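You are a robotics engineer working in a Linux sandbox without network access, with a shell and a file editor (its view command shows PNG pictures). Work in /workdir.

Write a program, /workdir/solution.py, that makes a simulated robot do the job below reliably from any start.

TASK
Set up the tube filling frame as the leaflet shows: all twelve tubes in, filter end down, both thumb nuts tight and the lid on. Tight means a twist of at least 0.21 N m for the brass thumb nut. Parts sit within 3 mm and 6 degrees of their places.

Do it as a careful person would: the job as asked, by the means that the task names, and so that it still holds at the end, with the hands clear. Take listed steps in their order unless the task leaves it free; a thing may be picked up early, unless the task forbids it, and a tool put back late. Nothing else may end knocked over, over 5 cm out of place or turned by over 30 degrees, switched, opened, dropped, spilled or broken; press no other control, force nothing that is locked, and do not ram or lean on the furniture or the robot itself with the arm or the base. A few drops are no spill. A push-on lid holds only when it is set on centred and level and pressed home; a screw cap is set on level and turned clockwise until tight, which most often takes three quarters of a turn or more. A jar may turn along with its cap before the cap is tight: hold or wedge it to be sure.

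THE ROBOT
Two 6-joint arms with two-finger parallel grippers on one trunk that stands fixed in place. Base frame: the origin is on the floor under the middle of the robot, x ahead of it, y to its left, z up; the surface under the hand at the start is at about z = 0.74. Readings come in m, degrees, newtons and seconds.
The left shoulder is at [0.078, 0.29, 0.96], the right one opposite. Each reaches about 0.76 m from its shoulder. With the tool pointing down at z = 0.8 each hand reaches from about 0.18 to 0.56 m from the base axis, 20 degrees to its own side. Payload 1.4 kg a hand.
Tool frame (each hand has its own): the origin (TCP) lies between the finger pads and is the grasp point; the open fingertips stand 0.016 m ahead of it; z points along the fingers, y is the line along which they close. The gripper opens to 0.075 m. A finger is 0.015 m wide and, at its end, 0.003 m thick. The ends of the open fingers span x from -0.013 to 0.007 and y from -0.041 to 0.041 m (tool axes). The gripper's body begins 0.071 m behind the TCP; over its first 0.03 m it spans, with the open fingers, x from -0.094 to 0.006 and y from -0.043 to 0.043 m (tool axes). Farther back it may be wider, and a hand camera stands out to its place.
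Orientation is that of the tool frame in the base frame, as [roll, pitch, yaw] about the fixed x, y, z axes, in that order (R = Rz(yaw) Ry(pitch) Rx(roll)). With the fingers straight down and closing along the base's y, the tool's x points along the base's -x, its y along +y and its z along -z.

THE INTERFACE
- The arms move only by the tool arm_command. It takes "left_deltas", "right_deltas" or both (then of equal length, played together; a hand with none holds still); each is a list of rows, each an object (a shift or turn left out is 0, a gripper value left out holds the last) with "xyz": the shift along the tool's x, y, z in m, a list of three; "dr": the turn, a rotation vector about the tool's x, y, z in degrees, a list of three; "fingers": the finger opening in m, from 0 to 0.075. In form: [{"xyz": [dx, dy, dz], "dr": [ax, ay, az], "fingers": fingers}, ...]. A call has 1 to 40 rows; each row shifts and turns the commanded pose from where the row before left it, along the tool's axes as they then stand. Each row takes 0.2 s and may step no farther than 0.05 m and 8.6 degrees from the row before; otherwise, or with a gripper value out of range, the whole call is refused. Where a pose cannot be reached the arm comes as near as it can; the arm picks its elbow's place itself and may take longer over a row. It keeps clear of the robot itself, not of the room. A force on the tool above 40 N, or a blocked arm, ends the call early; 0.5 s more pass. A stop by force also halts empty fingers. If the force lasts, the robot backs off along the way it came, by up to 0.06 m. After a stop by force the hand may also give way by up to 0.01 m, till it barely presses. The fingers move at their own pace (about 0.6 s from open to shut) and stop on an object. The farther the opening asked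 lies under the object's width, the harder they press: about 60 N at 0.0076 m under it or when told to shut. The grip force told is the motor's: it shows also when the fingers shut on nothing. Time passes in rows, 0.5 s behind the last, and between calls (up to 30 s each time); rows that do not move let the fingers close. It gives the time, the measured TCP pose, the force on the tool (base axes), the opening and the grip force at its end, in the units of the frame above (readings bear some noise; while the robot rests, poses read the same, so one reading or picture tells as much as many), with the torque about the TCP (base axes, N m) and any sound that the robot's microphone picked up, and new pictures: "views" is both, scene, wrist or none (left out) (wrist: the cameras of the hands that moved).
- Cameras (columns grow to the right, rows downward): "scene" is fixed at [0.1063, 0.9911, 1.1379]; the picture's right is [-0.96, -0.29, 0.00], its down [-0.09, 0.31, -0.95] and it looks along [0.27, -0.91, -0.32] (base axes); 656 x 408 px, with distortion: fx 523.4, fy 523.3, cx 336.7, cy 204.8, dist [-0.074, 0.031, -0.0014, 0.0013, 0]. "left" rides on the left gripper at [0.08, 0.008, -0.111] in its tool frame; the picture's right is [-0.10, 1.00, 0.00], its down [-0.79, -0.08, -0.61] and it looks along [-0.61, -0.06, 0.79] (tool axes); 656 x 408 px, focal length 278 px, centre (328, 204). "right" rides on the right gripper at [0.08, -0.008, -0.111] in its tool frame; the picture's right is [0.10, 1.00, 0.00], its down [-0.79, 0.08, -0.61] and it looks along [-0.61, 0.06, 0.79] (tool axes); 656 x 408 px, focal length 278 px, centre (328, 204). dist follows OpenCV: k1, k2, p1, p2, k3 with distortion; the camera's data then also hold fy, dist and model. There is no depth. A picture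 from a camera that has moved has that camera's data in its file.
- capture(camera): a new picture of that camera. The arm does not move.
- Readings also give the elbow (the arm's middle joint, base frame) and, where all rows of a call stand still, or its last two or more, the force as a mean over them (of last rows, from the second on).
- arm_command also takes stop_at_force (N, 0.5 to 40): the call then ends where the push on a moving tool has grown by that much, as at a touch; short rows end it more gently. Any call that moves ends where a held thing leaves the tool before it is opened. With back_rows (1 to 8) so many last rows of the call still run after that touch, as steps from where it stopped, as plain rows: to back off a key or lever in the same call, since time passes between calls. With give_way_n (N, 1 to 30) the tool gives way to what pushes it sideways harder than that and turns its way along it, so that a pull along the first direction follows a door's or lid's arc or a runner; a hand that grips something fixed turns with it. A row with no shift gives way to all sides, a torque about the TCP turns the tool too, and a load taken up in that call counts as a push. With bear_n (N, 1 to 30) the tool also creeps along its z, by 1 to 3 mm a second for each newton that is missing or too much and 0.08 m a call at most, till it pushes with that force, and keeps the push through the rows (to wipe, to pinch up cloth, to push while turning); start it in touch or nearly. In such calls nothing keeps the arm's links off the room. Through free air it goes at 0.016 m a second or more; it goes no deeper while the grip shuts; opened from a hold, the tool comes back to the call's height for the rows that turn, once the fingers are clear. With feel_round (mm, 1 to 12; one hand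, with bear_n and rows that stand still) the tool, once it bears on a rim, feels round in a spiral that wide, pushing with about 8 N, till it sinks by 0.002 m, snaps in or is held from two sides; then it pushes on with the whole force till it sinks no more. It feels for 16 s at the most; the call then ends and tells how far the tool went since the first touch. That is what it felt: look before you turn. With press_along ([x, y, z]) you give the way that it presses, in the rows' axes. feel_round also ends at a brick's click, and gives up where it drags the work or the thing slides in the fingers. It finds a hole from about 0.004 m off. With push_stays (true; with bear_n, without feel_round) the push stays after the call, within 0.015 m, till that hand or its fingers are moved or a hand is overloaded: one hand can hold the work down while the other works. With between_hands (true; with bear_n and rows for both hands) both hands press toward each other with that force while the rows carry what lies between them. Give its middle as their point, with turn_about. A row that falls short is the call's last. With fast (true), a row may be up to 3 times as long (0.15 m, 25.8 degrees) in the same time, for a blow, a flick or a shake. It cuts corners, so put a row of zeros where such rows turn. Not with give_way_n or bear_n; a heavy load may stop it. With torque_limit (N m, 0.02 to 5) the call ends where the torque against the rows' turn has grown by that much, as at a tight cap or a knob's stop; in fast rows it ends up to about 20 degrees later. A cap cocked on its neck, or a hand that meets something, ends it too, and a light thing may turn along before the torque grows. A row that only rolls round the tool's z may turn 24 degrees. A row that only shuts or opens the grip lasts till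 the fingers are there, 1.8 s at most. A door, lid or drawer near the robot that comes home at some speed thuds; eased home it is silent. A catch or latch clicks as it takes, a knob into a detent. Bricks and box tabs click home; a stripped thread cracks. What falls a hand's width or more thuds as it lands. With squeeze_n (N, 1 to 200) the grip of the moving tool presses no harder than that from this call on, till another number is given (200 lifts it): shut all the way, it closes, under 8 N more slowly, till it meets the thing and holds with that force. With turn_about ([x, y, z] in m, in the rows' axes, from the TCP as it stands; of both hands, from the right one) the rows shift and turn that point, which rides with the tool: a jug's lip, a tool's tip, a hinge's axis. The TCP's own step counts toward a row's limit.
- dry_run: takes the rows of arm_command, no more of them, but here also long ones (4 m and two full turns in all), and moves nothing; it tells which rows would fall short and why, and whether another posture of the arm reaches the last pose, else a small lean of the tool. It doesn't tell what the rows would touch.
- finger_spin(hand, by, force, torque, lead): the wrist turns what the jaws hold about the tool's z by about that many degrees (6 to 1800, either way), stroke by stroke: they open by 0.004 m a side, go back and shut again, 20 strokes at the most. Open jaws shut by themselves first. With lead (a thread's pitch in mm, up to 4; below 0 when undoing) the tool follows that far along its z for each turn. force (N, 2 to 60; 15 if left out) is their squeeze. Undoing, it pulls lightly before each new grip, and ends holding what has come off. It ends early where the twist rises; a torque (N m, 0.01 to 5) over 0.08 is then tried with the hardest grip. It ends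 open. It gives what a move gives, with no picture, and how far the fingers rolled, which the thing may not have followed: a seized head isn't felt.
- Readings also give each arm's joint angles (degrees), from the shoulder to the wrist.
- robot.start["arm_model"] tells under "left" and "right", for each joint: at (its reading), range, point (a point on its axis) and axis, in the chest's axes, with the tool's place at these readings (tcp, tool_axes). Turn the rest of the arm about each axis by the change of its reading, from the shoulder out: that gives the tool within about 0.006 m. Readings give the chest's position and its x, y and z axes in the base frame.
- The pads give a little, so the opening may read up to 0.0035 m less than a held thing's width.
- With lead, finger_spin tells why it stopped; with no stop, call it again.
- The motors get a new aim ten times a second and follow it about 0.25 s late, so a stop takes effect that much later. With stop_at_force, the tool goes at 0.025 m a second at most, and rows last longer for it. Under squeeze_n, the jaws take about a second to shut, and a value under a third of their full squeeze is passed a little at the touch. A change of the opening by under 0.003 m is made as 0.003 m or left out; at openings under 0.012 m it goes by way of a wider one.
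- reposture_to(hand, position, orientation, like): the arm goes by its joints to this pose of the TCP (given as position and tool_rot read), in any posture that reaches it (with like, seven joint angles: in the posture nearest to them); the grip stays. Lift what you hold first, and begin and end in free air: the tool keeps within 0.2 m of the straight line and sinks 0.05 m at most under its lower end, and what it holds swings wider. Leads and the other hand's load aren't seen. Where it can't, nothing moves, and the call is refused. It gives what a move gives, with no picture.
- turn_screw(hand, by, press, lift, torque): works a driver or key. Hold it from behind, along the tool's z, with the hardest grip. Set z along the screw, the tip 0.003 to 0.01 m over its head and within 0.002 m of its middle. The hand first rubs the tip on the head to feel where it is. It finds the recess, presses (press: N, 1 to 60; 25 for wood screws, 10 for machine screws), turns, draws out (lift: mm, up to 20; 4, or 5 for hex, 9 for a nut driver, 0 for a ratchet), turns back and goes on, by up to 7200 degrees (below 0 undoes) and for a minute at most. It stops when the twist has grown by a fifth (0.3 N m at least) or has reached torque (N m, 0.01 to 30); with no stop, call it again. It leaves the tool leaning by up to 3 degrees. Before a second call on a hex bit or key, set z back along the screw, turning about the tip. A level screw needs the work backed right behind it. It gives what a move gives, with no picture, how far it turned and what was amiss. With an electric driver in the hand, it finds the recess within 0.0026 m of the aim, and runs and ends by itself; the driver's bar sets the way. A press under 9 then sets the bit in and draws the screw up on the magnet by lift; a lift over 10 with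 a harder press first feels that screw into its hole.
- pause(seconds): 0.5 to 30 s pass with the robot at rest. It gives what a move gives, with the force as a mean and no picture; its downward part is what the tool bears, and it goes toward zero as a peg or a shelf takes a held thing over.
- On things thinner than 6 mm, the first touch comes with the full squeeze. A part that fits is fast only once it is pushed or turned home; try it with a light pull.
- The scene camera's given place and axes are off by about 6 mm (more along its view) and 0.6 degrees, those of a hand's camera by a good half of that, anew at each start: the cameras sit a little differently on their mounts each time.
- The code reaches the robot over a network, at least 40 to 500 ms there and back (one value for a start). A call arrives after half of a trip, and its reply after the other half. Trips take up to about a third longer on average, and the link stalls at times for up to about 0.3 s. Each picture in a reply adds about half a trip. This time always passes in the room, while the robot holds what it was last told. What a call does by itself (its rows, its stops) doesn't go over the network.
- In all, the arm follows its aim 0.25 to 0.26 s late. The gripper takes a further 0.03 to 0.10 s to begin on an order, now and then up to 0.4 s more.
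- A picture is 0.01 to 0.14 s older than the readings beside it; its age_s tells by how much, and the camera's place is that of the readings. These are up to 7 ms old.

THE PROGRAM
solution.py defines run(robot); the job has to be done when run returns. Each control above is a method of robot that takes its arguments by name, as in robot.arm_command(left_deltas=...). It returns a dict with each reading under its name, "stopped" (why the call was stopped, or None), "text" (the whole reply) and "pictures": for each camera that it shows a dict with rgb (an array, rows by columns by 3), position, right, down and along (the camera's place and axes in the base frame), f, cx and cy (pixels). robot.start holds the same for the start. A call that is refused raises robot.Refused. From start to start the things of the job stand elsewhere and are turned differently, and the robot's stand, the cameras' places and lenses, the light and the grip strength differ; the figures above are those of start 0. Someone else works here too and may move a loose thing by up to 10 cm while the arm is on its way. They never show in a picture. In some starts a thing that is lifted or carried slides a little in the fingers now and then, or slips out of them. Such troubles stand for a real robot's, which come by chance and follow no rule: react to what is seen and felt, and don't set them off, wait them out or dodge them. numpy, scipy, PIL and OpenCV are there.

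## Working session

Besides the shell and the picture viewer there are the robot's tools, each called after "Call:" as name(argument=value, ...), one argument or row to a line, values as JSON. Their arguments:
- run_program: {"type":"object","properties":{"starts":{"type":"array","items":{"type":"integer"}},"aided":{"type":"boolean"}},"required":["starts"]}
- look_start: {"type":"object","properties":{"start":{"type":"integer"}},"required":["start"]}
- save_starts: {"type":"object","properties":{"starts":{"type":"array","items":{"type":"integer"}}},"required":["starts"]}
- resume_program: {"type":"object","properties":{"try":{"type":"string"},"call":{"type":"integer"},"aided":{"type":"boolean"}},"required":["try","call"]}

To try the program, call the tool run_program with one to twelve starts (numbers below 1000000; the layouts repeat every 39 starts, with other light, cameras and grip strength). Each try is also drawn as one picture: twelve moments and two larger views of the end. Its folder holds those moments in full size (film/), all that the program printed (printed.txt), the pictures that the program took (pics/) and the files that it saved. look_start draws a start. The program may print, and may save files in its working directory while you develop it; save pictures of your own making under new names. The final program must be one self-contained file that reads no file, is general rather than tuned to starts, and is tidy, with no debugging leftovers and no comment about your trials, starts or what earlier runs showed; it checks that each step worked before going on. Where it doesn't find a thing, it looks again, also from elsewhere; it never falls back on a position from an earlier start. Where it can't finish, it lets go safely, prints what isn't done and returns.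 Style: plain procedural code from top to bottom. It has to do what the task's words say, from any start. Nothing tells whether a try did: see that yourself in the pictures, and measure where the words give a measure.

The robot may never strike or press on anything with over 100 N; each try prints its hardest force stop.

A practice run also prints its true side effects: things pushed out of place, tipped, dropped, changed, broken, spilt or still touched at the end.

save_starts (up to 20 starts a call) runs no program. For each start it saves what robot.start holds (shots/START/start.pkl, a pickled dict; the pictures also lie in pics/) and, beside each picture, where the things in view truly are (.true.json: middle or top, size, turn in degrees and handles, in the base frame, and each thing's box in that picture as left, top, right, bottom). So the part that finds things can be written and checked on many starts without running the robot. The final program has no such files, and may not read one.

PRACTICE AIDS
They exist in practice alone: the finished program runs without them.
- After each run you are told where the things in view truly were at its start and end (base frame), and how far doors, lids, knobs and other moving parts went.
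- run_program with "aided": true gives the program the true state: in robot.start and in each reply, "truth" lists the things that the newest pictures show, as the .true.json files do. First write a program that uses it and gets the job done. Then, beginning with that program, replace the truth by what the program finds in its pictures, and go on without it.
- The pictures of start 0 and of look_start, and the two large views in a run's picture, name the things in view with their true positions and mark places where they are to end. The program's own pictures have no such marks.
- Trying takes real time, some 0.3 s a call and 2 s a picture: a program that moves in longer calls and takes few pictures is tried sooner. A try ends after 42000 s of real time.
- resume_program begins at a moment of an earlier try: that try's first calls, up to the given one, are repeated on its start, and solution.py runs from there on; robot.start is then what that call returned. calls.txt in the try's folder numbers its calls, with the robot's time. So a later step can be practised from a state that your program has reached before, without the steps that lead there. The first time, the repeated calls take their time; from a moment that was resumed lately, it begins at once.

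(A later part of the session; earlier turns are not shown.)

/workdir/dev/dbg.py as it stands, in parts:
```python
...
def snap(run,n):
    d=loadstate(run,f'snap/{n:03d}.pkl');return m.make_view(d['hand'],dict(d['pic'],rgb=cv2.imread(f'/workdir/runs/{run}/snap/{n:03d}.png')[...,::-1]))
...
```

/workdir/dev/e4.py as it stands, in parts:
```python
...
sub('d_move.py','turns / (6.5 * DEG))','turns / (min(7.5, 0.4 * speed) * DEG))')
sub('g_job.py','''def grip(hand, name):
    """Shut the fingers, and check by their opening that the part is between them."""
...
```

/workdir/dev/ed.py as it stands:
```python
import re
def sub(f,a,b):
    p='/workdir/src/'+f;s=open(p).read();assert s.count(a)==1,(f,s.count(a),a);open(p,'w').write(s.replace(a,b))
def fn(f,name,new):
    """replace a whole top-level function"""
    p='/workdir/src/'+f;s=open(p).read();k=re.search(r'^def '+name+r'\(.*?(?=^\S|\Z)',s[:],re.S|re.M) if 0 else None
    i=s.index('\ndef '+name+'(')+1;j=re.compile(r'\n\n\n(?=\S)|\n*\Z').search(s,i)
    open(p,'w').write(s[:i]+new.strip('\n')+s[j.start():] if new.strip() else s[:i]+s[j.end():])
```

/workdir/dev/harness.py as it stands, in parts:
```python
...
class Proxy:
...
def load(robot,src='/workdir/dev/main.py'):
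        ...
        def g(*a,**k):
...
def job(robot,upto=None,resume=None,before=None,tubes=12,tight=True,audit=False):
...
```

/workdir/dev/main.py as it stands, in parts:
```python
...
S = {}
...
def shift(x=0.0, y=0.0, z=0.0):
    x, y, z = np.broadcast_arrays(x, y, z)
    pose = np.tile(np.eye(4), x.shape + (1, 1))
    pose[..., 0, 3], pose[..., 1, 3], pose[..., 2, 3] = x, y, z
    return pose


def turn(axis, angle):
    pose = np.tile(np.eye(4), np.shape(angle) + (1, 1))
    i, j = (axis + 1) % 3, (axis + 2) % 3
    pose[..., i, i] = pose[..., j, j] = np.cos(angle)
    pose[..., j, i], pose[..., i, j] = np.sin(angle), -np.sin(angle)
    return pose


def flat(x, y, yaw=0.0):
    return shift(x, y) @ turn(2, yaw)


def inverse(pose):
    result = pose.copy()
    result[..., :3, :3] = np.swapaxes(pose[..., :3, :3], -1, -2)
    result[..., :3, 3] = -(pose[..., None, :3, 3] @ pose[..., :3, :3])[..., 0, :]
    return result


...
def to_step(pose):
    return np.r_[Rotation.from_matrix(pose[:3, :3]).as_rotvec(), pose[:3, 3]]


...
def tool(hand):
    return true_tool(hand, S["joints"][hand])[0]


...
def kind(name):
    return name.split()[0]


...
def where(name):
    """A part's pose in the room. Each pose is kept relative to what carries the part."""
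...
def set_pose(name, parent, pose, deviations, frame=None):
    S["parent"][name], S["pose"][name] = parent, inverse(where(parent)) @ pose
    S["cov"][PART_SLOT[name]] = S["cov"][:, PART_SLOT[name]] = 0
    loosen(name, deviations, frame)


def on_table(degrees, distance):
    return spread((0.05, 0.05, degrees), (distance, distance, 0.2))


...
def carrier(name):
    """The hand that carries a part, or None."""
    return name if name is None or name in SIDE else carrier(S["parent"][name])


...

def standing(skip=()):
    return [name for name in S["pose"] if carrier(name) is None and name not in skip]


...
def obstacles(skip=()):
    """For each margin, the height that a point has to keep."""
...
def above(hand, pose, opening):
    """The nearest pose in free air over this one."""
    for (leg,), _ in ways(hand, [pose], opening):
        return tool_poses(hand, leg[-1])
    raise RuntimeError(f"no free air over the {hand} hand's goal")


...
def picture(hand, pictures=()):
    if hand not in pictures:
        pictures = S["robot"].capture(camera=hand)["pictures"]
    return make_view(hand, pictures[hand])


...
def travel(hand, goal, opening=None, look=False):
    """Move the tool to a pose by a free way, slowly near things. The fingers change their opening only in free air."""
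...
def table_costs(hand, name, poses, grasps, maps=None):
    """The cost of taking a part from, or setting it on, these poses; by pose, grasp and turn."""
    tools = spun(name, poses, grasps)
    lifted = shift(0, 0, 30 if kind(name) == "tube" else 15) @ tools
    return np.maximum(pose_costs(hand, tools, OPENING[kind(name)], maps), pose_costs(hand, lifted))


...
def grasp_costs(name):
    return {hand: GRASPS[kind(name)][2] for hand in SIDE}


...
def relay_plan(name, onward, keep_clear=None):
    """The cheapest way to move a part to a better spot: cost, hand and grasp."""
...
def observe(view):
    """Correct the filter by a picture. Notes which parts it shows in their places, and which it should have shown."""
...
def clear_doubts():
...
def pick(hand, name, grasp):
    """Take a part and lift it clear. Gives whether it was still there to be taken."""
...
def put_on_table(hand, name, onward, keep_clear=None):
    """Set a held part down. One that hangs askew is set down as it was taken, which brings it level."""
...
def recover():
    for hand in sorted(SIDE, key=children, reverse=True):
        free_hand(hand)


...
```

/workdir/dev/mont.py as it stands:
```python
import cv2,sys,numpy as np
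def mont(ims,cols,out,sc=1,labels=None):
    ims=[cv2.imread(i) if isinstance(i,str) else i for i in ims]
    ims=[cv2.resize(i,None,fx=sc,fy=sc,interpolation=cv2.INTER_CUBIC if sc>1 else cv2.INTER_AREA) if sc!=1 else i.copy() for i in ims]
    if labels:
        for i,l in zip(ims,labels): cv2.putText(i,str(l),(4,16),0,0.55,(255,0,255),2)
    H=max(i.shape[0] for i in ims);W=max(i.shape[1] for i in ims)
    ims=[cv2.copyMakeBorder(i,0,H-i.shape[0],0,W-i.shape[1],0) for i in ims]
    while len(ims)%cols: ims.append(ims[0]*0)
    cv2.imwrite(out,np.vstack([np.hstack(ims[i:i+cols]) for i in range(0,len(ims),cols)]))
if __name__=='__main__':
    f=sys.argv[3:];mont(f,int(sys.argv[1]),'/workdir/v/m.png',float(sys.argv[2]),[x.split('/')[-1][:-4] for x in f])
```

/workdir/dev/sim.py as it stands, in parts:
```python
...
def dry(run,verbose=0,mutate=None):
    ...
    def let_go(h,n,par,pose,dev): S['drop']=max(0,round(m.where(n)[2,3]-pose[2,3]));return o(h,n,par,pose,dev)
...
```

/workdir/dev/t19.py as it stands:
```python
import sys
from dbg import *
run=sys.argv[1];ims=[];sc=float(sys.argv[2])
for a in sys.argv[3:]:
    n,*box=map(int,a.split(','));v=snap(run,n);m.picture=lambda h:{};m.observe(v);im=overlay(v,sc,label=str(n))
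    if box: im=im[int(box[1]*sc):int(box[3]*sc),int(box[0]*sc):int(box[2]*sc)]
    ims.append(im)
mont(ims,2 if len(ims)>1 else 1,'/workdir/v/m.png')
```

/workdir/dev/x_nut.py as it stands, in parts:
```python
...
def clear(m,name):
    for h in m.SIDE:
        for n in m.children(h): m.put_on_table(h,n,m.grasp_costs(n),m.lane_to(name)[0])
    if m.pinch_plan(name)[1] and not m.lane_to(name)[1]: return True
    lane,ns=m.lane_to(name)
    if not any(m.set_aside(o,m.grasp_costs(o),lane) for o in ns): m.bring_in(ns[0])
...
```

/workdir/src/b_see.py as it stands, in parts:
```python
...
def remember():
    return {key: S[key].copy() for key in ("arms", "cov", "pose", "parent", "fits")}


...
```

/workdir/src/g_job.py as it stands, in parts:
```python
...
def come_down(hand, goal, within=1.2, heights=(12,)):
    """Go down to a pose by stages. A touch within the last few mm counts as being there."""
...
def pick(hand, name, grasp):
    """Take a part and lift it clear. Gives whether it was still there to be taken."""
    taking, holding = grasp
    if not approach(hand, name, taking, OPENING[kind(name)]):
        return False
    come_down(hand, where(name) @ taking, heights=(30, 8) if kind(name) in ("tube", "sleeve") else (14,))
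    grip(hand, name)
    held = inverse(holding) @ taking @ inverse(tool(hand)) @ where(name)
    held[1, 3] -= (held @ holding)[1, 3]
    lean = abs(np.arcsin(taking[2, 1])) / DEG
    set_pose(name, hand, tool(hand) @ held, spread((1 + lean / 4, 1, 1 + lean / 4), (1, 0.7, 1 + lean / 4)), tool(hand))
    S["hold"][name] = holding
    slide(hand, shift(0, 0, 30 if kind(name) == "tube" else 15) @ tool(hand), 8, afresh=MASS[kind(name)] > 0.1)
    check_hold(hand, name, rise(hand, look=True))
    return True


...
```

Call:
resume_program(
  try="050_start1026",
  call=29,
)

```text
start 1026: the program ran to its end; ended at 2295 s after 891 calls; force stops 0; side effects: none; picture: runs/051_start1026/film.png
truly, at the start (base frame, m): filling frame base middle [0.568, -0.079, 0.816], turned 3.0 degrees; red rubber pad middle [0.725, 0.27, 0.744], turned -89.0 degrees; white tube block middle [0.6, 0.227, 0.755], turned -101.0 degrees; cork-tipped tube middle [0.497, 0.296, 0.796], turned -98.0 degrees; cork-tipped tube middle [0.492, 0.264, 0.796], turned -98.0 degrees; cork-tipped tube middle [0.488, 0.233, 0.796], turned -98.0 degrees; cork-tipped tube middle [0.483, 0.201, 0.796], turned -98.0 degrees; cork-tipped tube middle [0.479, 0.169, 0.796], turned -98.0 degrees; cork-tipped tube middle [0.474, 0.138, 0.796], turned -98.0 degrees; cork-tipped tube middle [0.461, 0.301, 0.796], turned -98.0 degrees; cork-tipped tube middle [0.457, 0.27, 0.796], turned -98.0 degrees; cork-tipped tube middle [0.452, 0.238, 0.796], turned -98.0 degrees; cork-tipped tube middle [0.448, 0.206, 0.796], turned -98.0 degrees; cork-tipped tube middle [0.443, 0.174, 0.796], turned -98.0 degrees; cork-tipped tube middle [0.439, 0.143, 0.796], turned -98.0 degrees;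 black sleeve middle [0.403, 0.046, 0.775], turned 55.0 degrees
truly, at the end (base frame, m): filling frame base middle [0.4, -0.074, 0.816], turned -88.0 degrees; red rubber pad middle [0.4, -0.074, 0.76], turned -88.0 degrees; white tube block middle [0.4, -0.074, 0.779], turned -88.0 degrees; cork-tipped tube middle [0.411, -0.004, 0.814], turned -178.0 degrees; cork-tipped tube middle [0.385, -0.061, 0.814], turned -162.0 degrees; cork-tipped tube middle [0.413, -0.06, 0.814], turned -162.0 degrees; cork-tipped tube middle [0.412, -0.032, 0.814], turned -163.0 degrees; cork-tipped tube middle [0.384, -0.033, 0.814], turned -163.0 degrees; cork-tipped tube middle [0.383, -0.005, 0.814], turned -87.0 degrees; cork-tipped tube middle [0.387, -0.117, 0.814], turned -164.0 degrees; cork-tipped tube middle [0.388, -0.145, 0.814], turned -147.0 degrees; cork-tipped tube middle [0.417, -0.143, 0.814], turned -133.0 degrees; cork-tipped tube middle [0.415, -0.116, 0.814], turned -148.0 degrees; cork-tipped tube middle [0.414, -0.088, 0.814], turned -164.0 degrees; cork-tipped tube middle [0.386, -0.089, 0.814], turned -163.0 degrees; black sleeve middle [0.395, 0.038, 0.829], turned -43.0 degrees
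done to ['lid'] 920 calls 2295 s 82 cpu 4 retries 301 MB
```

```bash
cd /workdir/dev; export PYTHONPATH=.:$PYTHONPATH; grep -n "sleeve\|RAISE\|PRINT\|!" ../runs/051_start1026/trace.txt | cut -c1-170 | head -90
```

```text
2:c29 p0 t0   search sleeve 1
5:c31 p2 t124    detect (,) sleeve 1 [448.3 416.8] 170
7:c31 p2 t124    confirm sleeve 1
58:c122 p16 t342     RAISE the left hand has met something
59:c122 p16 t342   PRINT Trying again: the left hand has met something
410:c565 p173 t1227  persist advance sleeve 1
411:c565 p173 t1227   pick left sleeve 1 (<8,0,56>,<8,0,56>)
413:c571 p174 t1242    grip left sleeve 1
415:c574 p174 t1250      ! stopped in row 4 (left hand): the held thing left the tool; the commanded pose is now the measured one
416:c574 p174 t1250    RAISE stopped in row 4 (left hand): the held thing left the tool; the comman
417:c574 p174 t1250   PRINT Trying again: stopped in row 4 (left hand): the he
419:c574 p174 t1250    forget sleeve 1
420:c576 p174 t1253   search sleeve 1
423:c578 p176 t1259    detect (,) sleeve 1 [516.1 510.2] 170
425:c578 p176 t1259    confirm sleeve 1
427:c579 p177 t1263   pick left sleeve 1 (<8,0,56>,<8,0,56>)
429:c584 p178 t1275    grip left sleeve 1
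431:c588 p180 t1283     see l 0 bad: s1  held sleeve 1 BAD [524.9 511.   99.4]
432:c589 p181 t1289     see r 1 bad: s1  held sleeve 1 BAD [525.1 511.4 100.3]
433:c589 p181 t1289    RAISE the sleeve doesn't sit in the hand as it should
434:c589 p181 t1289   PRINT Trying again: the sleeve doesn't sit in the hand a
436:c591 p181 t1292   put_in_frame left sleeve 1
437:c591 p181 t1292   put_on_table left sleeve 1 {}
438:c593 p183 t1299     see l 1 bad:   held sleeve 1 ok [503.7 514.7  91.9]
439:c597 p183 t1307    let_go left sleeve 1 None <506,506,0> #6
441:c599 p184 t1312   pick left sleeve 1 (<1,-5,55>,<1,-5,55>)
443:c603 p185 t1325    grip left sleeve 1
445:c606 p186 t1333     see l 1 bad:   held sleeve 1 ok [504.8 505.6  85.3]
446:c606 p186 t1333   put_in_frame left sleeve 1
447:c608 p187 t1346     see l 18 bad: rack  held sleeve 1 ok [401.7  38.7 177.2]
448:c609 p187 t1348    thread left sleeve 1 <-112,0,54>
449:c611 p188 t1350      see l 19 bad: rack  held sleeve 1 ok [402.8  37.4 155.8]
450:c611 p188 t1350     watch_over left sleeve 1 <-112,0,54>
451:c612 p189 t1355       see r 4 bad: rack  held sleeve 1 ok [403.6  36.9 155.8]
452:c614 p190 t1357      see l 18 bad: rack  held sleeve 1 ok [403.5  37.1 155.9]
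453:c614 p190 t1357      err sleeve [ 1.5 -0.1  4. ] side 1.5 top 4.0 F [3.9 0.1 0.8]
454:c615 p191 t1360      see l 20 bad:   held sleeve 1 ok [402.1  38.1 141.5]
455:c615 p191 t1360     watch_over left sleeve 1 <-112,0,54>
456:c616 p192 t1362       see r 9 bad: rack  held sleeve 1 ok [401.8  38.4 141.4]
457:c616 p192 t1362      err sleeve [ -0.6  -0.1 -10.5] side 0.6 top -10.5 F [1.  0.2 1.6]
458:c616 p192 t1362     err sleeve [ -0.6  -0.1 -10.5] side 0.6 top -10.5 F [1.  0.2 1.6]
459:c617 p192 t1368    let_go left sleeve 1 base <402,38,55> #6
461:c619 p193 t1372  persist advance sleeve 2
462:c619 p193 t1372   pick left sleeve 2 (<0,8,66>,<0,8,66>)
466:c624 p194 t1384    grip left sleeve 2
468:c627 p195 t1392     see l 1 bad: tray  held sleeve 2 ok [712.4  76.8  91.9]
471:c628 p196 t1397      see r 3 bad:   held sleeve 2 hid [712.4  76.4  92.7]
472:c628 p196 t1397   put_in_frame left sleeve 2
473:c630 p197 t1407     see l 4 bad:   held sleeve 2 ok [ 410.2 -185.1  175.6]
474:c631 p197 t1409    thread left sleeve 2 <112,0,54>
475:c633 p198 t1411      see l 4 bad:   held sleeve 2 ok [ 411.8 -185.7  156.6]
476:c633 p198 t1411     watch_over left sleeve 2 <112,0,54>
477:c634 p199 t1415       see r 20 bad: rack  held sleeve 2 ok [ 411.6 -185.4  156.8]
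478:c636 p200 t1416      see l 4 bad:   held sleeve 2 ok [ 411.8 -185.7  154.9]
479:c636 p200 t1416      err sleeve [0.1 0.2 3.2] side 0.2 top 3.2 F [-7.5  0.7 -1. ]
480:c637 p201 t1420      see l 5 bad:   held sleeve 2 ok [ 412.1 -186.1  143.7]
481:c637 p201 t1420     watch_over left sleeve 2 <112,0,54>
482:c638 p202 t1420       see r 20 bad: rack  held sleeve 2 ok [ 412.  -185.9  143.6]
483:c638 p202 t1420      err sleeve [ 0.4  0.2 -8.1] side 0.4 top -8.1 F [-0.4  0.1  2.2]
484:c638 p202 t1420     err sleeve [ 0.4  0.2 -8.1] side 0.4 top -8.1 F [-0.4  0.1  2.2]
485:c639 p202 t1425    let_go left sleeve 2 base <412,-186,55> #6
492:c647 p204 t1456      RAISE the fingers met 0 mm instead of the lid
493:c647 p204 t1456   PRINT Trying again: the fingers met 0 mm instead of the 
725:c892 p273 t2228       ! left hand out of reach, approached as far as the arm can: row 1 (row 1: the arm can't take that pose from this posture; short by 0.0 m and 3.0
```

```bash
cd /workdir/dev; export PYTHONPATH=.:$PYTHONPATH; sed -n '50,66p;411,440p;486,510p' ../runs/051_start1026/trace.txt | cut -c1-170; python3 t19.py 051_start1026 1 174 178 179 181 183 184
```

```text
c110 p13 t306   tow_or_clear pad ((-112,[-1.  0.],#17)) (block)
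c110 p13 t306    pick left block (<2,-1,25>,<2,-1,25>)
c112 p14 t314      see l 13 bad: tray 
c114 p14 t320     grip left block
c115 p14 t322      = None open 56.1 grip 58.3 F [-2.6, -0.1, 2.4] T [0.06, 0.07, 0.0]
c117 p15 t326      see l 15 bad: tray  held block ok [611.8 227.3 108.2]
c117 p15 t326    put_on_table left block {} #550
c118 p16 t334      see l 2 bad:   held block ok [398.2 477.2  90.8]
c122 p16 t342     RAISE the left hand has met something
c122 p16 t342   PRINT Trying again: the left hand has met something
c122 p16 t342   recover
c124 p16 t346   put_on_table left block {}
c125 p17 t351     see l 13 bad: tray  held block ok [506.3 387.   84.8]
c128 p17 t358    let_go left block None <507,384,0> #6
c130 p18 t362      see l 15 bad:  
c130 p18 t362   tow_or_clear pad ((-112,[-1.  0.],#17)) (block)
c130 p18 t362    pick left block (<2,0,22>,<2,0,22>)
c565 p173 t1227   pick left sleeve 1 (<8,0,56>,<8,0,56>)
c567 p174 t1234     see l 1 bad:  
c571 p174 t1242    grip left sleeve 1
c572 p174 t1246     = None open 21.0 grip 16.8 F [-1.8, -0.9, 1.9] T [0.01, 0.05, 0.05]
c574 p174 t1250      ! stopped in row 4 (left hand): the held thing left the tool; the commanded pose is now the measured one
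c574 p174 t1250    RAISE stopped in row 4 (left hand): the held thing left the tool; the comman
c574 p174 t1250   PRINT Trying again: stopped in row 4 (left hand): the he
c574 p174 t1250   recover
c574 p174 t1250    forget sleeve 1
c576 p174 t1253   search sleeve 1
c577 p175 t1256     see l 0 bad:  
c578 p176 t1259     see l 0 bad:  
c578 p176 t1259    detect (,) sleeve 1 [516.1 510.2] 170
c578 p176 t1259     = 0.77
c578 p176 t1259    confirm sleeve 1
c579 p177 t1263      see l 1 bad:  
c579 p177 t1263   pick left sleeve 1 (<8,0,56>,<8,0,56>)
c581 p178 t1268     see l 1 bad:  
c584 p178 t1275    grip left sleeve 1
c585 p178 t1278     = None open 21.0 grip 16.2 F [-1.3, -0.6, 3.2] T [-0.02, 0.06, 0.04]
c588 p180 t1283     see l 0 bad: s1  held sleeve 1 BAD [524.9 511.   99.4]
c589 p181 t1289     see r 1 bad: s1  held sleeve 1 BAD [525.1 511.4 100.3]
c589 p181 t1289    RAISE the sleeve doesn't sit in the hand as it should
c589 p181 t1289   PRINT Trying again: the sleeve doesn't sit in the hand a
c589 p181 t1289   recover
c591 p181 t1292   put_in_frame left sleeve 1
c591 p181 t1292   put_on_table left sleeve 1 {}
c593 p183 t1299     see l 1 bad:   held sleeve 1 ok [503.7 514.7  91.9]
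c597 p183 t1307    let_go left sleeve 1 None <506,506,0> #6
c599 p184 t1312      see l 1 bad:  
c641 p203 t1430      see l 7 bad: t6 
c641 p203 t1430  persist advance tray
c641 p203 t1430   tow_or_clear tray ((112,[-1.  -0.3],#21)) (lid)
c641 p203 t1430    pick right lid (<2,-1,28>,<2,-1,28>)
c643 p204 t1444      see r 3 bad:  
c645 p204 t1449     grip right lid
c647 p204 t1456      RAISE the fingers met 0 mm instead of the lid
c647 p204 t1456   PRINT Trying again: the fingers met 0 mm instead of the 
c647 p204 t1456   recover
c649 p204 t1459   locate lid
c649 p204 t1459    confirm lid
c650 p205 t1464     detect ({}) lid [ 556.4 -327. ] 130
c650 p205 t1464      = 1.0
c650 p205 t1464      see r 8 bad: rack 
c650 p205 t1464   tow_or_clear tray ((112,[-1.  -0.3],#21)) (lid)
c650 p205 t1464    pick right lid (<1,3,30>,<1,3,30>)
c651 p206 t1469      see r 3 bad:  
c653 p206 t1474     grip right lid
c654 p206 t1478      = None open 18.9 grip 16.3 F [-2.5, 0.4, 1.3] T [-0.04, -0.07, -0.05]
c656 p207 t1482      see r 2 bad:   held lid ok [ 587.5 -274.7   93. ]
c656 p207 t1482    put_on_table right lid {} #550
c657 p208 t1487      see r 1 bad:   held lid ok [ 539.2 -503.1   89.5]
c660 p208 t1493     let_go right lid None <542,-505,0> #6
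c662 p209 t1498       see r 1 bad:  
c662 p209 t1498   tow_or_clear tray ((112,[-1.  -0.3],#21)) ()
```

View /workdir/v/m.png

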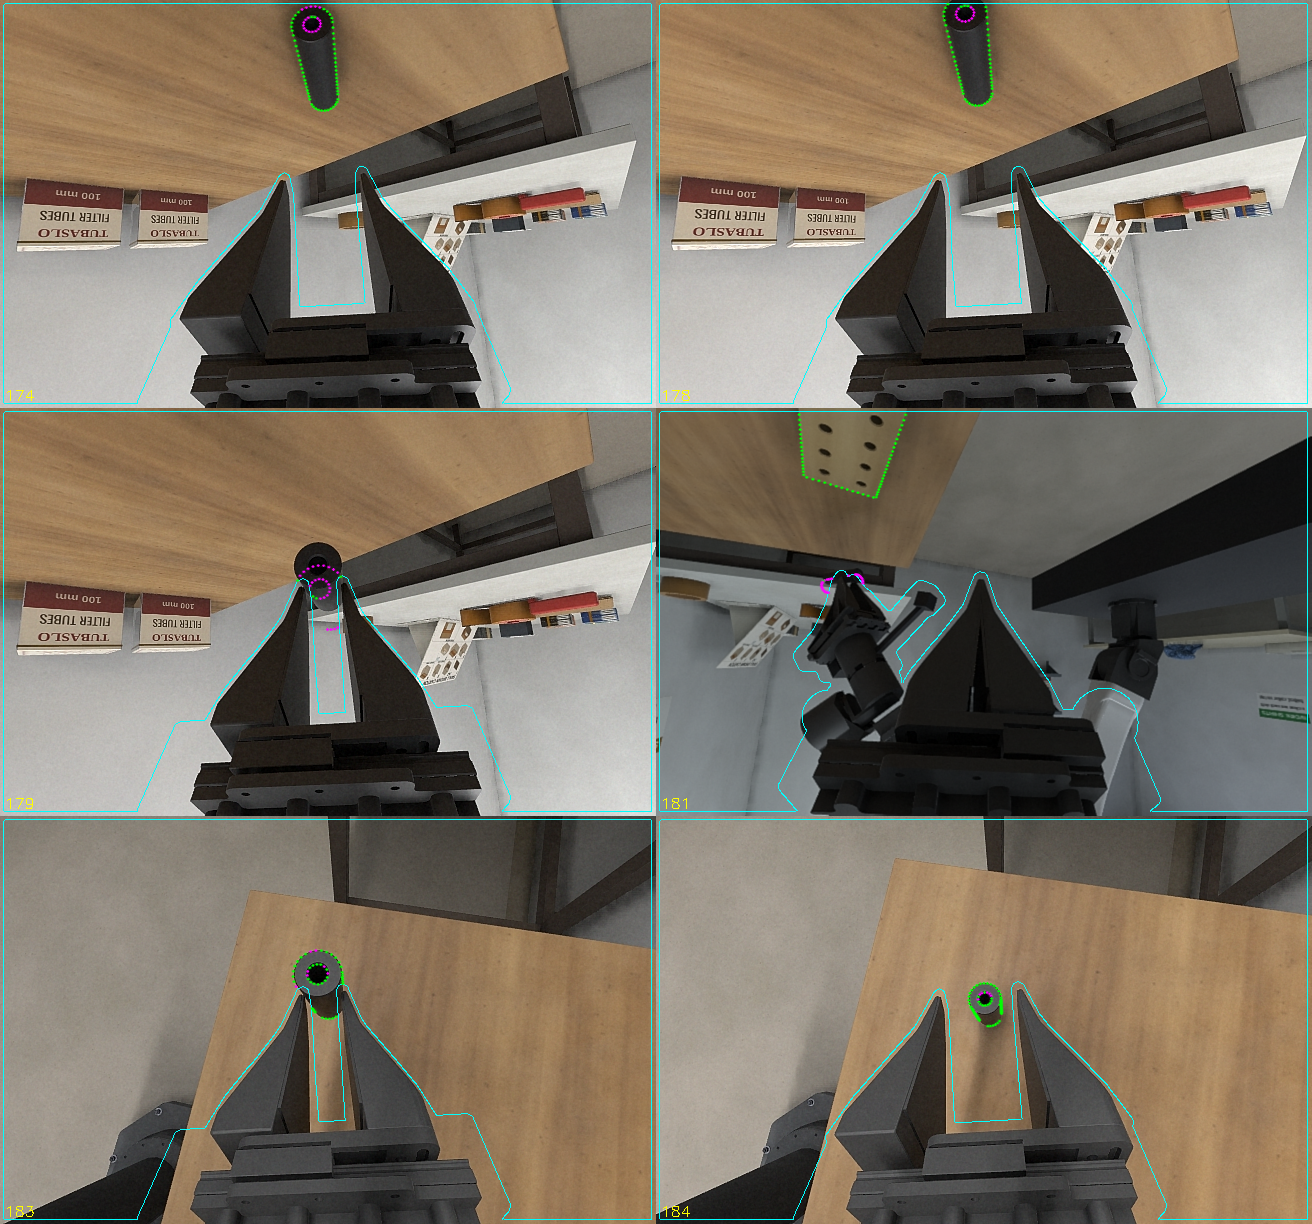

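```bash
cd /workdir/dev; export PYTHONPATH=.:$PYTHONPATH; cat > /tmp/a.py <<'EOF'
from dbg import *
run='051_start1026';n='sleeve 1'
v=snap(run,183);m.observe(v);H=m.S['hold'][n];P=m.inverse(m.S['pose'][n])
print('nominal tool in sleeve',H[:3,3],H[:3,2]);print('actual',P[:3,3],P[:3,2]);print(m.to_step(m.inverse(H)@P)*np.r_[[57.3]*3,1,1,1])
v=snap(run,179);print(m.inverse(m.S['pose'][n])[:3,3],m.tool('left')[:3,3])
import pickle
f=open(f'../runs/{run}/log.pkl','rb')
while 1:
    try: d=pickle.load(f)
    except EOFError: break
    if 567<=d['n']<=575 or 581<=d['n']<=588 or 118<=d['n']<=123: r=d['reply'];print(d['n'],r.get('left_position'),r.get('left_tool_rot'),r.get('left_contact_force'),r.get('left_opening'))
EOF
python3 /tmp/a.py; python3 t19.py 051_start1026 1 15 16 17 18
```

```text
Traceback (most recent call last):
  File "/tmp/a.py", line 3, in <module>
    v=snap(run,183);m.observe(v);H=m.S['hold'][n];P=m.inverse(m.S['pose'][n])
                    ~~~~~~~~~^^^
  File "/workdir/dev/main.py", line 1836, in observe
    view.update(picture(view["hand"]))
                ~~~~~~~^^^^^^^^^^^^^^
  File "/workdir/dev/main.py", line 1163, in picture
    pictures = S["robot"].capture(camera=hand)["pictures"]
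               ~^^^^^^^^^
KeyError: 'robot'
```

View /workdir/v/m.png

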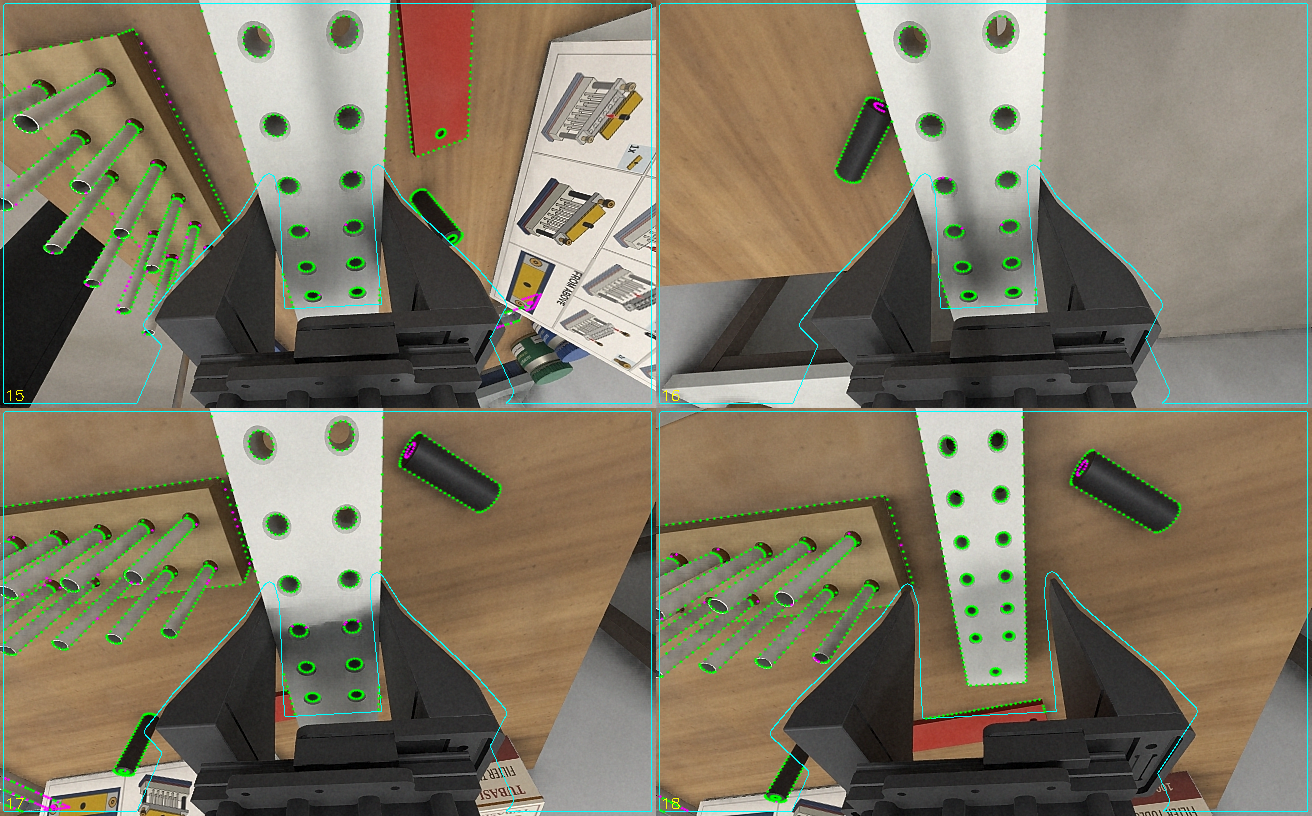

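```bash
cd /workdir/dev; export PYTHONPATH=.:$PYTHONPATH; sed -i 's/^v=snap(run,183);/v=snap(run,183);m.picture=lambda h:v;/' /tmp/a.py; python3 /tmp/a.py
```

```text
nominal tool in sleeve [ 8.46  0.   56.42] [-0.74  0.   -0.67]
actual [17.97  0.05 53.63] [-0.71  0.   -0.7 ]
[-0.02 -2.71  0.05 -8.44  0.05 -5.2 ]
[ 7.73  0.   56.5 ] [486.74 469.27 106.8 ]
118 [0.3976, 0.4775, 0.8553] [177.4, -1.7, -85.0] [5.3, 2.8, -4.3] 0.0561
119 [0.3958, 0.4805, 0.7769] [177.2, -1.1, -84.7] [-0.1, -1.5, -1.7] 0.0558
120 [0.3974, 0.4807, 0.7747] [177.1, -1.1, -84.7] [-4.4, -3.2, -2.0] 0.0558
121 [0.3981, 0.4766, 0.7697] [177.2, -2.4, -84.9] [-0.9, -0.3, 9.1] 0.0558
122 [0.3977, 0.4773, 0.7689] [176.7, -3.3, -84.7] [-5.1, -3.0, 17.8] 0.0558
123 [0.3975, 0.4757, 0.8578] [176.5, -3.5, -84.5] [1.4, 0.4, -6.2] 0.0558
567 [0.4746, 0.4635, 0.8419] [-176.6, 39.9, -125.9] [4.6, 0.4, -1.3] 0.0396
568 [0.4768, 0.467, 0.7835] [-177.0, 40.2, -126.0] [0.6, -0.1, 2.7] 0.0396
569 [0.4777, 0.4692, 0.7849] [-176.8, 40.4, -125.6] [-3.1, -1.9, 2.1] 0.0396
570 [0.4766, 0.4687, 0.7627] [-176.5, 40.3, -125.5] [0.1, -0.9, 2.4] 0.0396
571 [0.4793, 0.4694, 0.7545] [-176.6, 40.1, -125.6] [-2.1, 0.0, 1.3] 0.0396
572 [0.4809, 0.4694, 0.7552] [-176.3, 40.2, -125.6] [-1.8, -0.9, 1.9] 0.021
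573 [0.4798, 0.4694, 0.7692] [-176.1, 40.4, -125.5] [2.2, 0.4, -3.2] 0.021
574 [0.4803, 0.469, 0.821] [-175.7, 40.8, -125.1] [0.0, 0.7, 0.0] 0.0
575 [0.4811, 0.4688, 0.8449] [-175.5, 40.8, -124.9] [0.1, -0.1, -3.3] 0.0
581 [0.4817, 0.4683, 0.8421] [-176.5, 39.8, -126.8] [-3.4, -0.7, 1.7] 0.0399
582 [0.4814, 0.469, 0.7849] [-176.7, 40.2, -126.9] [-0.8, 0.0, 2.4] 0.0399
583 [0.4824, 0.4696, 0.7632] [-176.7, 40.1, -126.9] [0.1, 0.1, 2.3] 0.0399
584 [0.4822, 0.469, 0.7538] [-176.7, 40.1, -127.0] [-0.1, -0.7, 2.3] 0.0399
585 [0.4823, 0.4689, 0.7538] [-176.7, 40.1, -127.0] [-1.3, -0.6, 3.2] 0.021
586 [0.4834, 0.4686, 0.7686] [-176.5, 40.1, -126.9] [2.1, 0.4, -2.9] 0.0195
587 [0.4865, 0.4684, 0.8423] [-176.1, 40.5, -126.7] [0.2, -0.1, -3.7] 0.0195
588 None None None None
```

```bash
cd /workdir/dev; export PYTHONPATH=.:$PYTHONPATH; cat > /tmp/e5.py <<'EOF'
from ed import *
sub('g_job.py','''    """Take a part and lift it clear. Gives whether it was still there to be taken."""
''','''    """Take a part and lift it clear. Gives whether it was still there to be taken.

    For one that lies on its side, the fingertips go right down to the table.
    """
''')
sub('g_job.py','''    come_down(hand, where(name) @ taking, heights=(30, 8) if kind(name) in ("tube", "sleeve") else (14,))
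''','''    goal = shift(0, 0, -4 * (where(name)[2, 2] < 0.9)) @ where(name) @ taking
    come_down(hand, goal, heights=(30, 8) if kind(name) in ("tube", "sleeve") else (14,))
''')
EOF
python3 /tmp/e5.py; python3 -c "import build"; ls ../runs/051_start1026/ck | tr '\n' ' '
cat > ../solution.py <<'EOF'
import sys;sys.path.insert(0,'/workdir/dev')
import harness
def run(robot): harness.job(robot,resume=('051_start1026',565),upto='sleeve 1')
EOF
head -3 ../runs/051_start1026/calls.txt; grep -c . ../runs/051_start1026/calls.txt
```

```text
110.pkl 189.pkl 220.pkl 242.pkl 281.pkl 29.pkl 314.pkl 349.pkl 366.pkl 397.pkl 427.pkl 461.pkl 504.pkl 525.pkl 545.pkl 565.pkl 619.pkl 641.pkl 708.pkl 736.pkl 754.pkl 826.pkl 895.pkl 1 6.4 s arm_command
2 13.0 s arm_command
3 16.9 s arm_command
920
```

Call:
resume_program(
  try="051_start1026",
  call=565,
)

```text
start 1026: the program ran to its end; ended at 1510 s after 134 calls; force stops 0; side effects: hw sleeve is still touched; picture: runs/052_start1026/film.png
truly, at the start (base frame, m): filling frame base middle [0.568, -0.079, 0.816], turned 3.0 degrees; red rubber pad middle [0.725, 0.27, 0.744], turned -89.0 degrees; white tube block middle [0.6, 0.227, 0.755], turned -101.0 degrees; cork-tipped tube middle [0.497, 0.296, 0.796], turned -98.0 degrees; cork-tipped tube middle [0.492, 0.264, 0.796], turned -98.0 degrees; cork-tipped tube middle [0.488, 0.233, 0.796], turned -98.0 degrees; cork-tipped tube middle [0.483, 0.201, 0.796], turned -98.0 degrees; cork-tipped tube middle [0.479, 0.169, 0.796], turned -98.0 degrees; cork-tipped tube middle [0.474, 0.138, 0.796], turned -98.0 degrees; cork-tipped tube middle [0.461, 0.301, 0.796], turned -98.0 degrees; cork-tipped tube middle [0.457, 0.27, 0.796],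 turned -98.0 degrees; cork-tipped tube middle [0.452, 0.238, 0.796], turned -98.0 degrees; cork-tipped tube middle [0.448, 0.206, 0.796], turned -98.0 degrees; cork-tipped tube middle [0.443, 0.174, 0.796], turned -98.0 degrees; cork-tipped tube middle [0.439, 0.143, 0.796], turned -98.0 degrees; black sleeve middle [0.403, 0.046, 0.775], turned 55.0 degrees
truly, at the end (base frame, m): filling frame base middle [0.4, -0.074, 0.816], turned -88.0 degrees; red rubber pad middle [0.4, -0.072, 0.871], turned -87.0 degrees; white tube block middle [0.39, 0.474, 0.755], turned 90.0 degrees; cork-tipped tube middle [0.497, 0.296, 0.796], turned -98.0 degrees; cork-tipped tube middle [0.492, 0.264, 0.796], turned -98.0 degrees; cork-tipped tube middle [0.488, 0.233, 0.796], turned -98.0 degrees; cork-tipped tube middle [0.483, 0.201, 0.796], turned -98.0 degrees; cork-tipped tube middle [0.479, 0.169, 0.796], turned -98.0 degrees; cork-tipped tube middle [0.474, 0.138, 0.796], turned -98.0 degrees; cork-tipped tube middle [0.461, 0.301, 0.796], turned -98.0 degrees; cork-tipped tube middle [0.457, 0.27, 0.796], turned -98.0 degrees; cork-tipped tube middle [0.452, 0.238, 0.796], turned -98.0 degrees; cork-tipped tube middle [0.448, 0.206, 0.796], turned -98.0 degrees; cork-tipped tube middle [0.443, 0.174, 0.796], turned -98.0 degrees; cork-tipped tube middle [0.439, 0.143, 0.796], turned -98.0 degrees; black sleeve middle [0.395, 0.038, 0.93], turned -60.0 degrees
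FAILED no place to look from
done to ['tube 12'] 699 calls 1510 s 35 cpu 8 retries 228 MB
```

```bash
cd /workdir/dev; export PYTHONPATH=.:$PYTHONPATH
cat > x_lie.py <<'EOF'
import numpy as np
def before(m,P):
    n='sleeve 1';g=np.random.default_rng(1);m.clear_doubts()
    for k in range(9):
        try:
            m.clear_doubts()
            if m.where(n)[2,2]>.9: print('standing');break
            c,h,gr=m.relay_plan(n,m.grasp_costs(n))
            if h is None: print('no plan');break
            if not m.pick(h,n,gr): continue
            H=m.S['hold'][n];Q=m.inverse(m.S['pose'][n]);m.observe(m.picture(h));Q=m.inverse(m.S['pose'][n])
            print(k,'T',round(np.degrees(np.arccos(-H[2,2]))),'open',round(m.S['opening'][h],1),(m.to_step(m.inverse(H)@Q)*np.r_[[57.3]*3,1,1,1]).round(1),'dz',round((m.where(n)@Q)[2,3]-(m.where(n)@H)[2,3],1))
            if k==8: m.put_on_table(h,n,m.grasp_costs(n));print('up',n in m.S['doubted']);break
            for _ in range(500):
                spot=m.flat(g.uniform(420,560),g.uniform(430,520),g.uniform(-90,90)*m.DEG)@m.shift(35.5,0,11)@m.turn(1,-90*m.DEG)
                sp=[s for s in (spot,spot@m.turn(2,np.pi)) if m.table_costs(h,n,s,H[None],m.obstacles([n]))[0,0]<5]
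                if not sp: continue
                old=m.remember();m.set_pose(n,None,sp[0],m.on_table(1,1));ok=m.relay_plan(n,m.grasp_costs(n))[1];m.S.update(old)
                if ok: break
            spot=sp[0];m.travel(h,m.above(h,spot@Q,22));m.come_down(h,spot@Q,1.5);m.let_go(h,n,None,spot,m.on_table(4,4))
        except RuntimeError as e: print(k,'X',e);m.recover()
    raise RuntimeError('end')
EOF
cat > ../solution.py <<'EOF'
import sys;sys.path.insert(0,'/workdir/dev')
import harness,x_lie
def run(robot): harness.job(robot,resume=('050_start1026',29),before=x_lie.before)
EOF
cat > /tmp/b.py <<'EOF'
import sim,x_lie,build
from dbg import *
o=m.persist
def mut():
    m.S['pose']['sleeve 1']=m.flat(490,490,.8)@m.shift(35.5,0,11)@m.turn(1,-90*m.DEG);return 'x'
m.persist=lambda *a:x_lie.before(m,None)
sim.dry('050_start1026',0,mut)
EOF
python3 /tmp/b.py 2>&1 | tail -14 | cut -c1-200
```

```text
0 T 48 open 22.0 [-0.   0.   0.   2.7  0.   3. ] dz -4.0
1 T 48 open 22.0 [ 0.   0.  -0.   2.7 -0.   3. ] dz -4.0
2 T 48 open 22.0 [ 0.   0.  -0.   2.7 -0.   3. ] dz -4.0
3 T 40 open 22.0 [ 0.   0.  -0.   3.1 -0.   2.6] dz -4.0
4 T 40 open 22.0 [ 0.   0.  -0.   3.1 -0.   2.6] dz -4.0
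5 T 48 open 22.0 [ 0.   0.  -0.   2.7 -0.   3. ] dz -4.0
6 T 48 open 22.0 [-0.   0.   0.   2.7  0.   3. ] dz -4.0
7 T 48 open 22.0 [ 0.   0.  -0.   2.7 -0.   3. ] dz -4.0
8 T 48 open 22.0 [-0.   0.   0.   2.7  0.   3. ] dz -4.0
up False
x 9s 158M 99c stage:lsleeve 1 FAIL  end
```

Call:
resume_program(
  try="050_start1026",
  call=29,
)

```text
start 1026: the program ran to its end; ended at 165 s after 16 calls; force stops 0; side effects: none; picture: runs/053_start1026/film.png
truly, at the start (base frame, m): filling frame base middle [0.568, -0.079, 0.816], turned 3.0 degrees; red rubber pad middle [0.725, 0.27, 0.744], turned -89.0 degrees; white tube block middle [0.6, 0.227, 0.755], turned -101.0 degrees; cork-tipped tube middle [0.497, 0.296, 0.796], turned -98.0 degrees; cork-tipped tube middle [0.492, 0.264, 0.796], turned -98.0 degrees; cork-tipped tube middle [0.488, 0.233, 0.796], turned -98.0 degrees; cork-tipped tube middle [0.483, 0.201, 0.796], turned -98.0 degrees; cork-tipped tube middle [0.479, 0.169, 0.796], turned -98.0 degrees; cork-tipped tube middle [0.474, 0.138, 0.796], turned -98.0 degrees; cork-tipped tube middle [0.461, 0.301, 0.796], turned -98.0 degrees; cork-tipped tube middle [0.457, 0.27, 0.796], turned -98.0 degrees; cork-tipped tube middle [0.452, 0.238, 0.796], turned -98.0 degrees; cork-tipped tube middle [0.448, 0.206, 0.796], turned -98.0 degrees; cork-tipped tube middle [0.443, 0.174, 0.796], turned -98.0 degrees; cork-tipped tube middle [0.439, 0.143, 0.796], turned -98.0 degrees; black sleeve middle [0.403, 0.046, 0.775], turned 55.0 degrees
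truly, at the end (base frame, m): filling frame base middle [0.568, -0.079, 0.816], turned 3.0 degrees; red rubber pad middle [0.725, 0.27, 0.744], turned -89.0 degrees; white tube block middle [0.6, 0.227, 0.755], turned -101.0 degrees; cork-tipped tube middle [0.497, 0.296, 0.796], turned -98.0 degrees; cork-tipped tube middle [0.492, 0.264, 0.796], turned -98.0 degrees; cork-tipped tube middle [0.488, 0.233, 0.796], turned -98.0 degrees; cork-tipped tube middle [0.483, 0.201, 0.796], turned -98.0 degrees; cork-tipped tube middle [0.479, 0.169, 0.796], turned -98.0 degrees; cork-tipped tube middle [0.474, 0.138, 0.796], turned -98.0 degrees; cork-tipped tube middle [0.461, 0.301, 0.796], turned -98.0 degrees; cork-tipped tube middle [0.457, 0.27, 0.796], turned -98.0 degrees; cork-tipped tube middle [0.452, 0.238, 0.796], turned -98.0 degrees; cork-tipped tube middle [0.448, 0.206, 0.796], turned -98.0 degrees; cork-tipped tube middle [0.443, 0.174, 0.796], turned -98.0 degrees; cork-tipped tube middle [0.439, 0.143, 0.796], turned -98.0 degrees; black sleeve middle [0.443, 0.526, 0.751], turned 154.0 degrees
0 X the sleeve doesn't sit in the hand as it should
~~~~^^^^^^
  File "/workdir/dev/harness.py", line 46, in g
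    try: r=f(*a,**k)
           ~^^^^^^^^
  File "/workdir/runs/053_start1026/main_used.py", line 1914, in confirm
    if any(name in look_at_part(name)["shown"] for _ in range(2)):
       ~~~^^^^^^^^^^^^^^^^^^^^^^^^^^^^^^^^^^^^^^^^^^^^^^^^^^^^^^^
  File "/workdir/runs/053_start1026/main_used.py", line 1914, in <genexpr>
    if any(name in look_at_part(name)["shown"] for _ in range(2)):
                   ~~~~~~~~~~~~^^^^^^
  File "/workdir/runs/053_start1026/main_used.py", line 1902, in look_at_part
    return look_at(apply(where(name), part_points(name)[::11]), family(name), hands)
                                      ~~~~~~~~~~~^^^^^^
  File "/workdir/runs/053_start1026/main_used.py", line 916, in part_points
    return np.vstack(PART_POINTS[kind(name)] + carried)
                     ~~~~~~~~~~~^^^^^^^^^^^^
KeyError: 'left'

done to ['survey'] 45 calls 164 s 3 cpu 0 retries 166 MB
```

```bash
cd /workdir/dev; export PYTHONPATH=.:$PYTHONPATH; cat ../runs/053_start1026/trace.txt | cut -c1-150; python3 t19.py 053_start1026 1 4 5 6 7; python3 - <<'EOF'
import pickle
f=open('../runs/053_start1026/log.pkl','rb')
while 1:
    try: d=pickle.load(f)
    except EOFError: break
    r=d['reply'];print(d['n'],r.get('left_position'),r.get('left_tool_rot'),r.get('left_contact_force'),r.get('left_opening'))
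EOF
```

```text
c29 p0 t0  search sleeve 1
c30 p1 t121    see l 12 bad: s2 
c31 p2 t124    see l 16 bad:  
c31 p2 t124   detect (,) sleeve 1 [448.3 416.8] 170
c31 p2 t124    = 0.76
c31 p2 t124   confirm sleeve 1
c32 p3 t127     see l 13 bad: tray 
c32 p3 t127  pick left sleeve 1 (<8,0,56>,<8,0,56>)
c33 p4 t131    see l 3 bad:  
c37 p4 t139   grip left sleeve 1
c38 p4 t143    = None open 21.3 grip 16.7 F [-1.6, -1.5, 6.0] T [-0.03, 0.1, 0.02]
c40 p5 t147    see l 2 bad: s1  held sleeve 1 BAD [517.  513.6  97.6]
c41 p6 t153    see r 11 bad: s1  held sleeve 1 BAD [517.2 513.6  98.1]
c41 p6 t153   RAISE the sleeve doesn't sit in the hand as it should
c41 p6 t153  recover
c43 p6 t155  pick left sleeve 1 (<3,6,69>,<3,6,69>)
c45 p6 t164     ! heard: thud
c45 p7 t164    see l 2 bad: s1  held sleeve 1 BAD [510.7 443.7 121.4]
c45 p7 t164   locate left
c45 p7 t164    confirm left
30 [0.3968, 0.3448, 0.837] [-177.4, 27.1, -152.2] [4.1, 0.0, -0.7] 0.0
31 [0.4014, 0.2961, 0.845] [-177.6, 27.3, -148.5] [-3.3, 0.7, -0.3] 0.0
32 [0.4572, 0.3918, 0.8427] [-175.6, 35.0, -172.9] [-3.6, -1.2, 0.8] 0.0
33 [0.4815, 0.4678, 0.8436] [-176.4, 40.3, -125.6] [-3.8, -1.5, 1.1] 0.0399
34 [0.4775, 0.4698, 0.7803] [-177.4, 39.8, -125.9] [-1.1, -0.7, 2.7] 0.0399
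35 [0.4789, 0.4686, 0.7793] [-177.3, 40.0, -126.0] [-0.6, 0.1, 2.0] 0.0399
36 [0.4782, 0.4687, 0.7574] [-177.0, 39.9, -125.9] [-0.1, -0.6, 1.8] 0.0399
37 [0.4774, 0.469, 0.7504] [-176.9, 40.3, -125.3] [-4.3, -3.2, 10.3] 0.0399
38 [0.479, 0.4702, 0.7506] [-176.8, 40.9, -125.0] [-1.6, -1.5, 6.0] 0.0213
39 [0.4794, 0.4703, 0.7642] [-176.5, 40.9, -124.9] [-0.2, 0.4, -2.7] 0.0213
40 [0.4814, 0.4704, 0.8372] [-175.7, 41.6, -124.2] [-0.5, -0.7, -3.3] 0.0213
41 [0.4816, 0.4704, 0.8377] [-175.7, 41.6, -124.1] [0.6, 0.6, -2.3] 0.0213
42 [0.4816, 0.4705, 0.8379] [-175.7, 41.7, -124.1] [0.0, 0.3, -2.0] 0.0213
43 [0.4816, 0.4705, 0.838] [-175.7, 41.7, -124.1] [0.9, 0.4, -2.8] 0.0213
44 [0.4499, 0.5257, 0.9391] [-162.8, 38.4, -102.0] [0.5, -0.5, -3.9] 0.0213
45 [0.4704, 0.4694, 0.8749] [110.2, -17.6, 95.8] [-0.8, 1.4, 1.2] 0.0405
```

View /workdir/v/m.png

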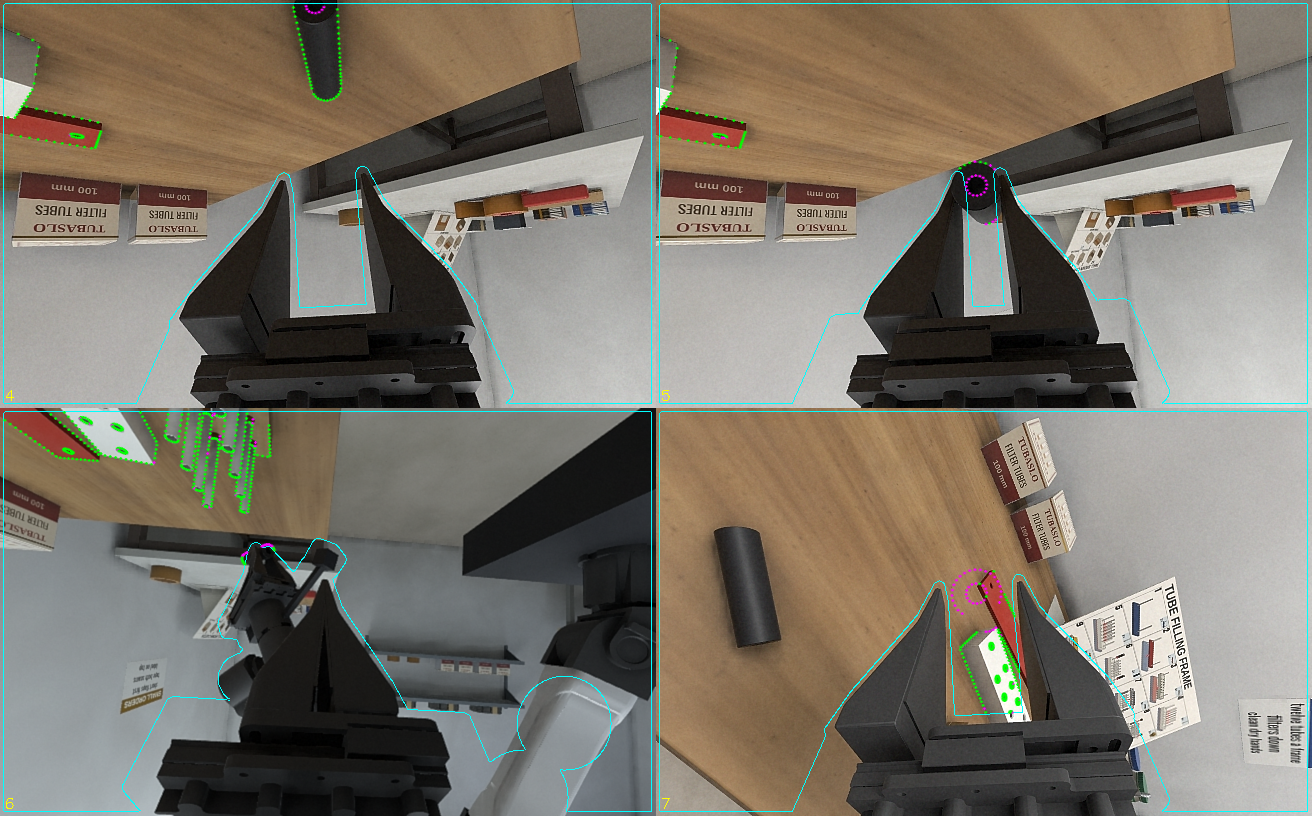

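```bash
cd /workdir/dev; python3 - <<'EOF'
s=open('x_lie.py').read()
s=s.replace("            if not m.pick(h,n,gr): continue\n","""            try:
                if not m.pick(h,n,gr): continue
            except RuntimeError as e:
                print(k,'alarm',e);m.recover()
                if not m.carrier(n): continue
""")
open('x_lie.py','w').write(s)
EOF
```

```text
(no output)
```

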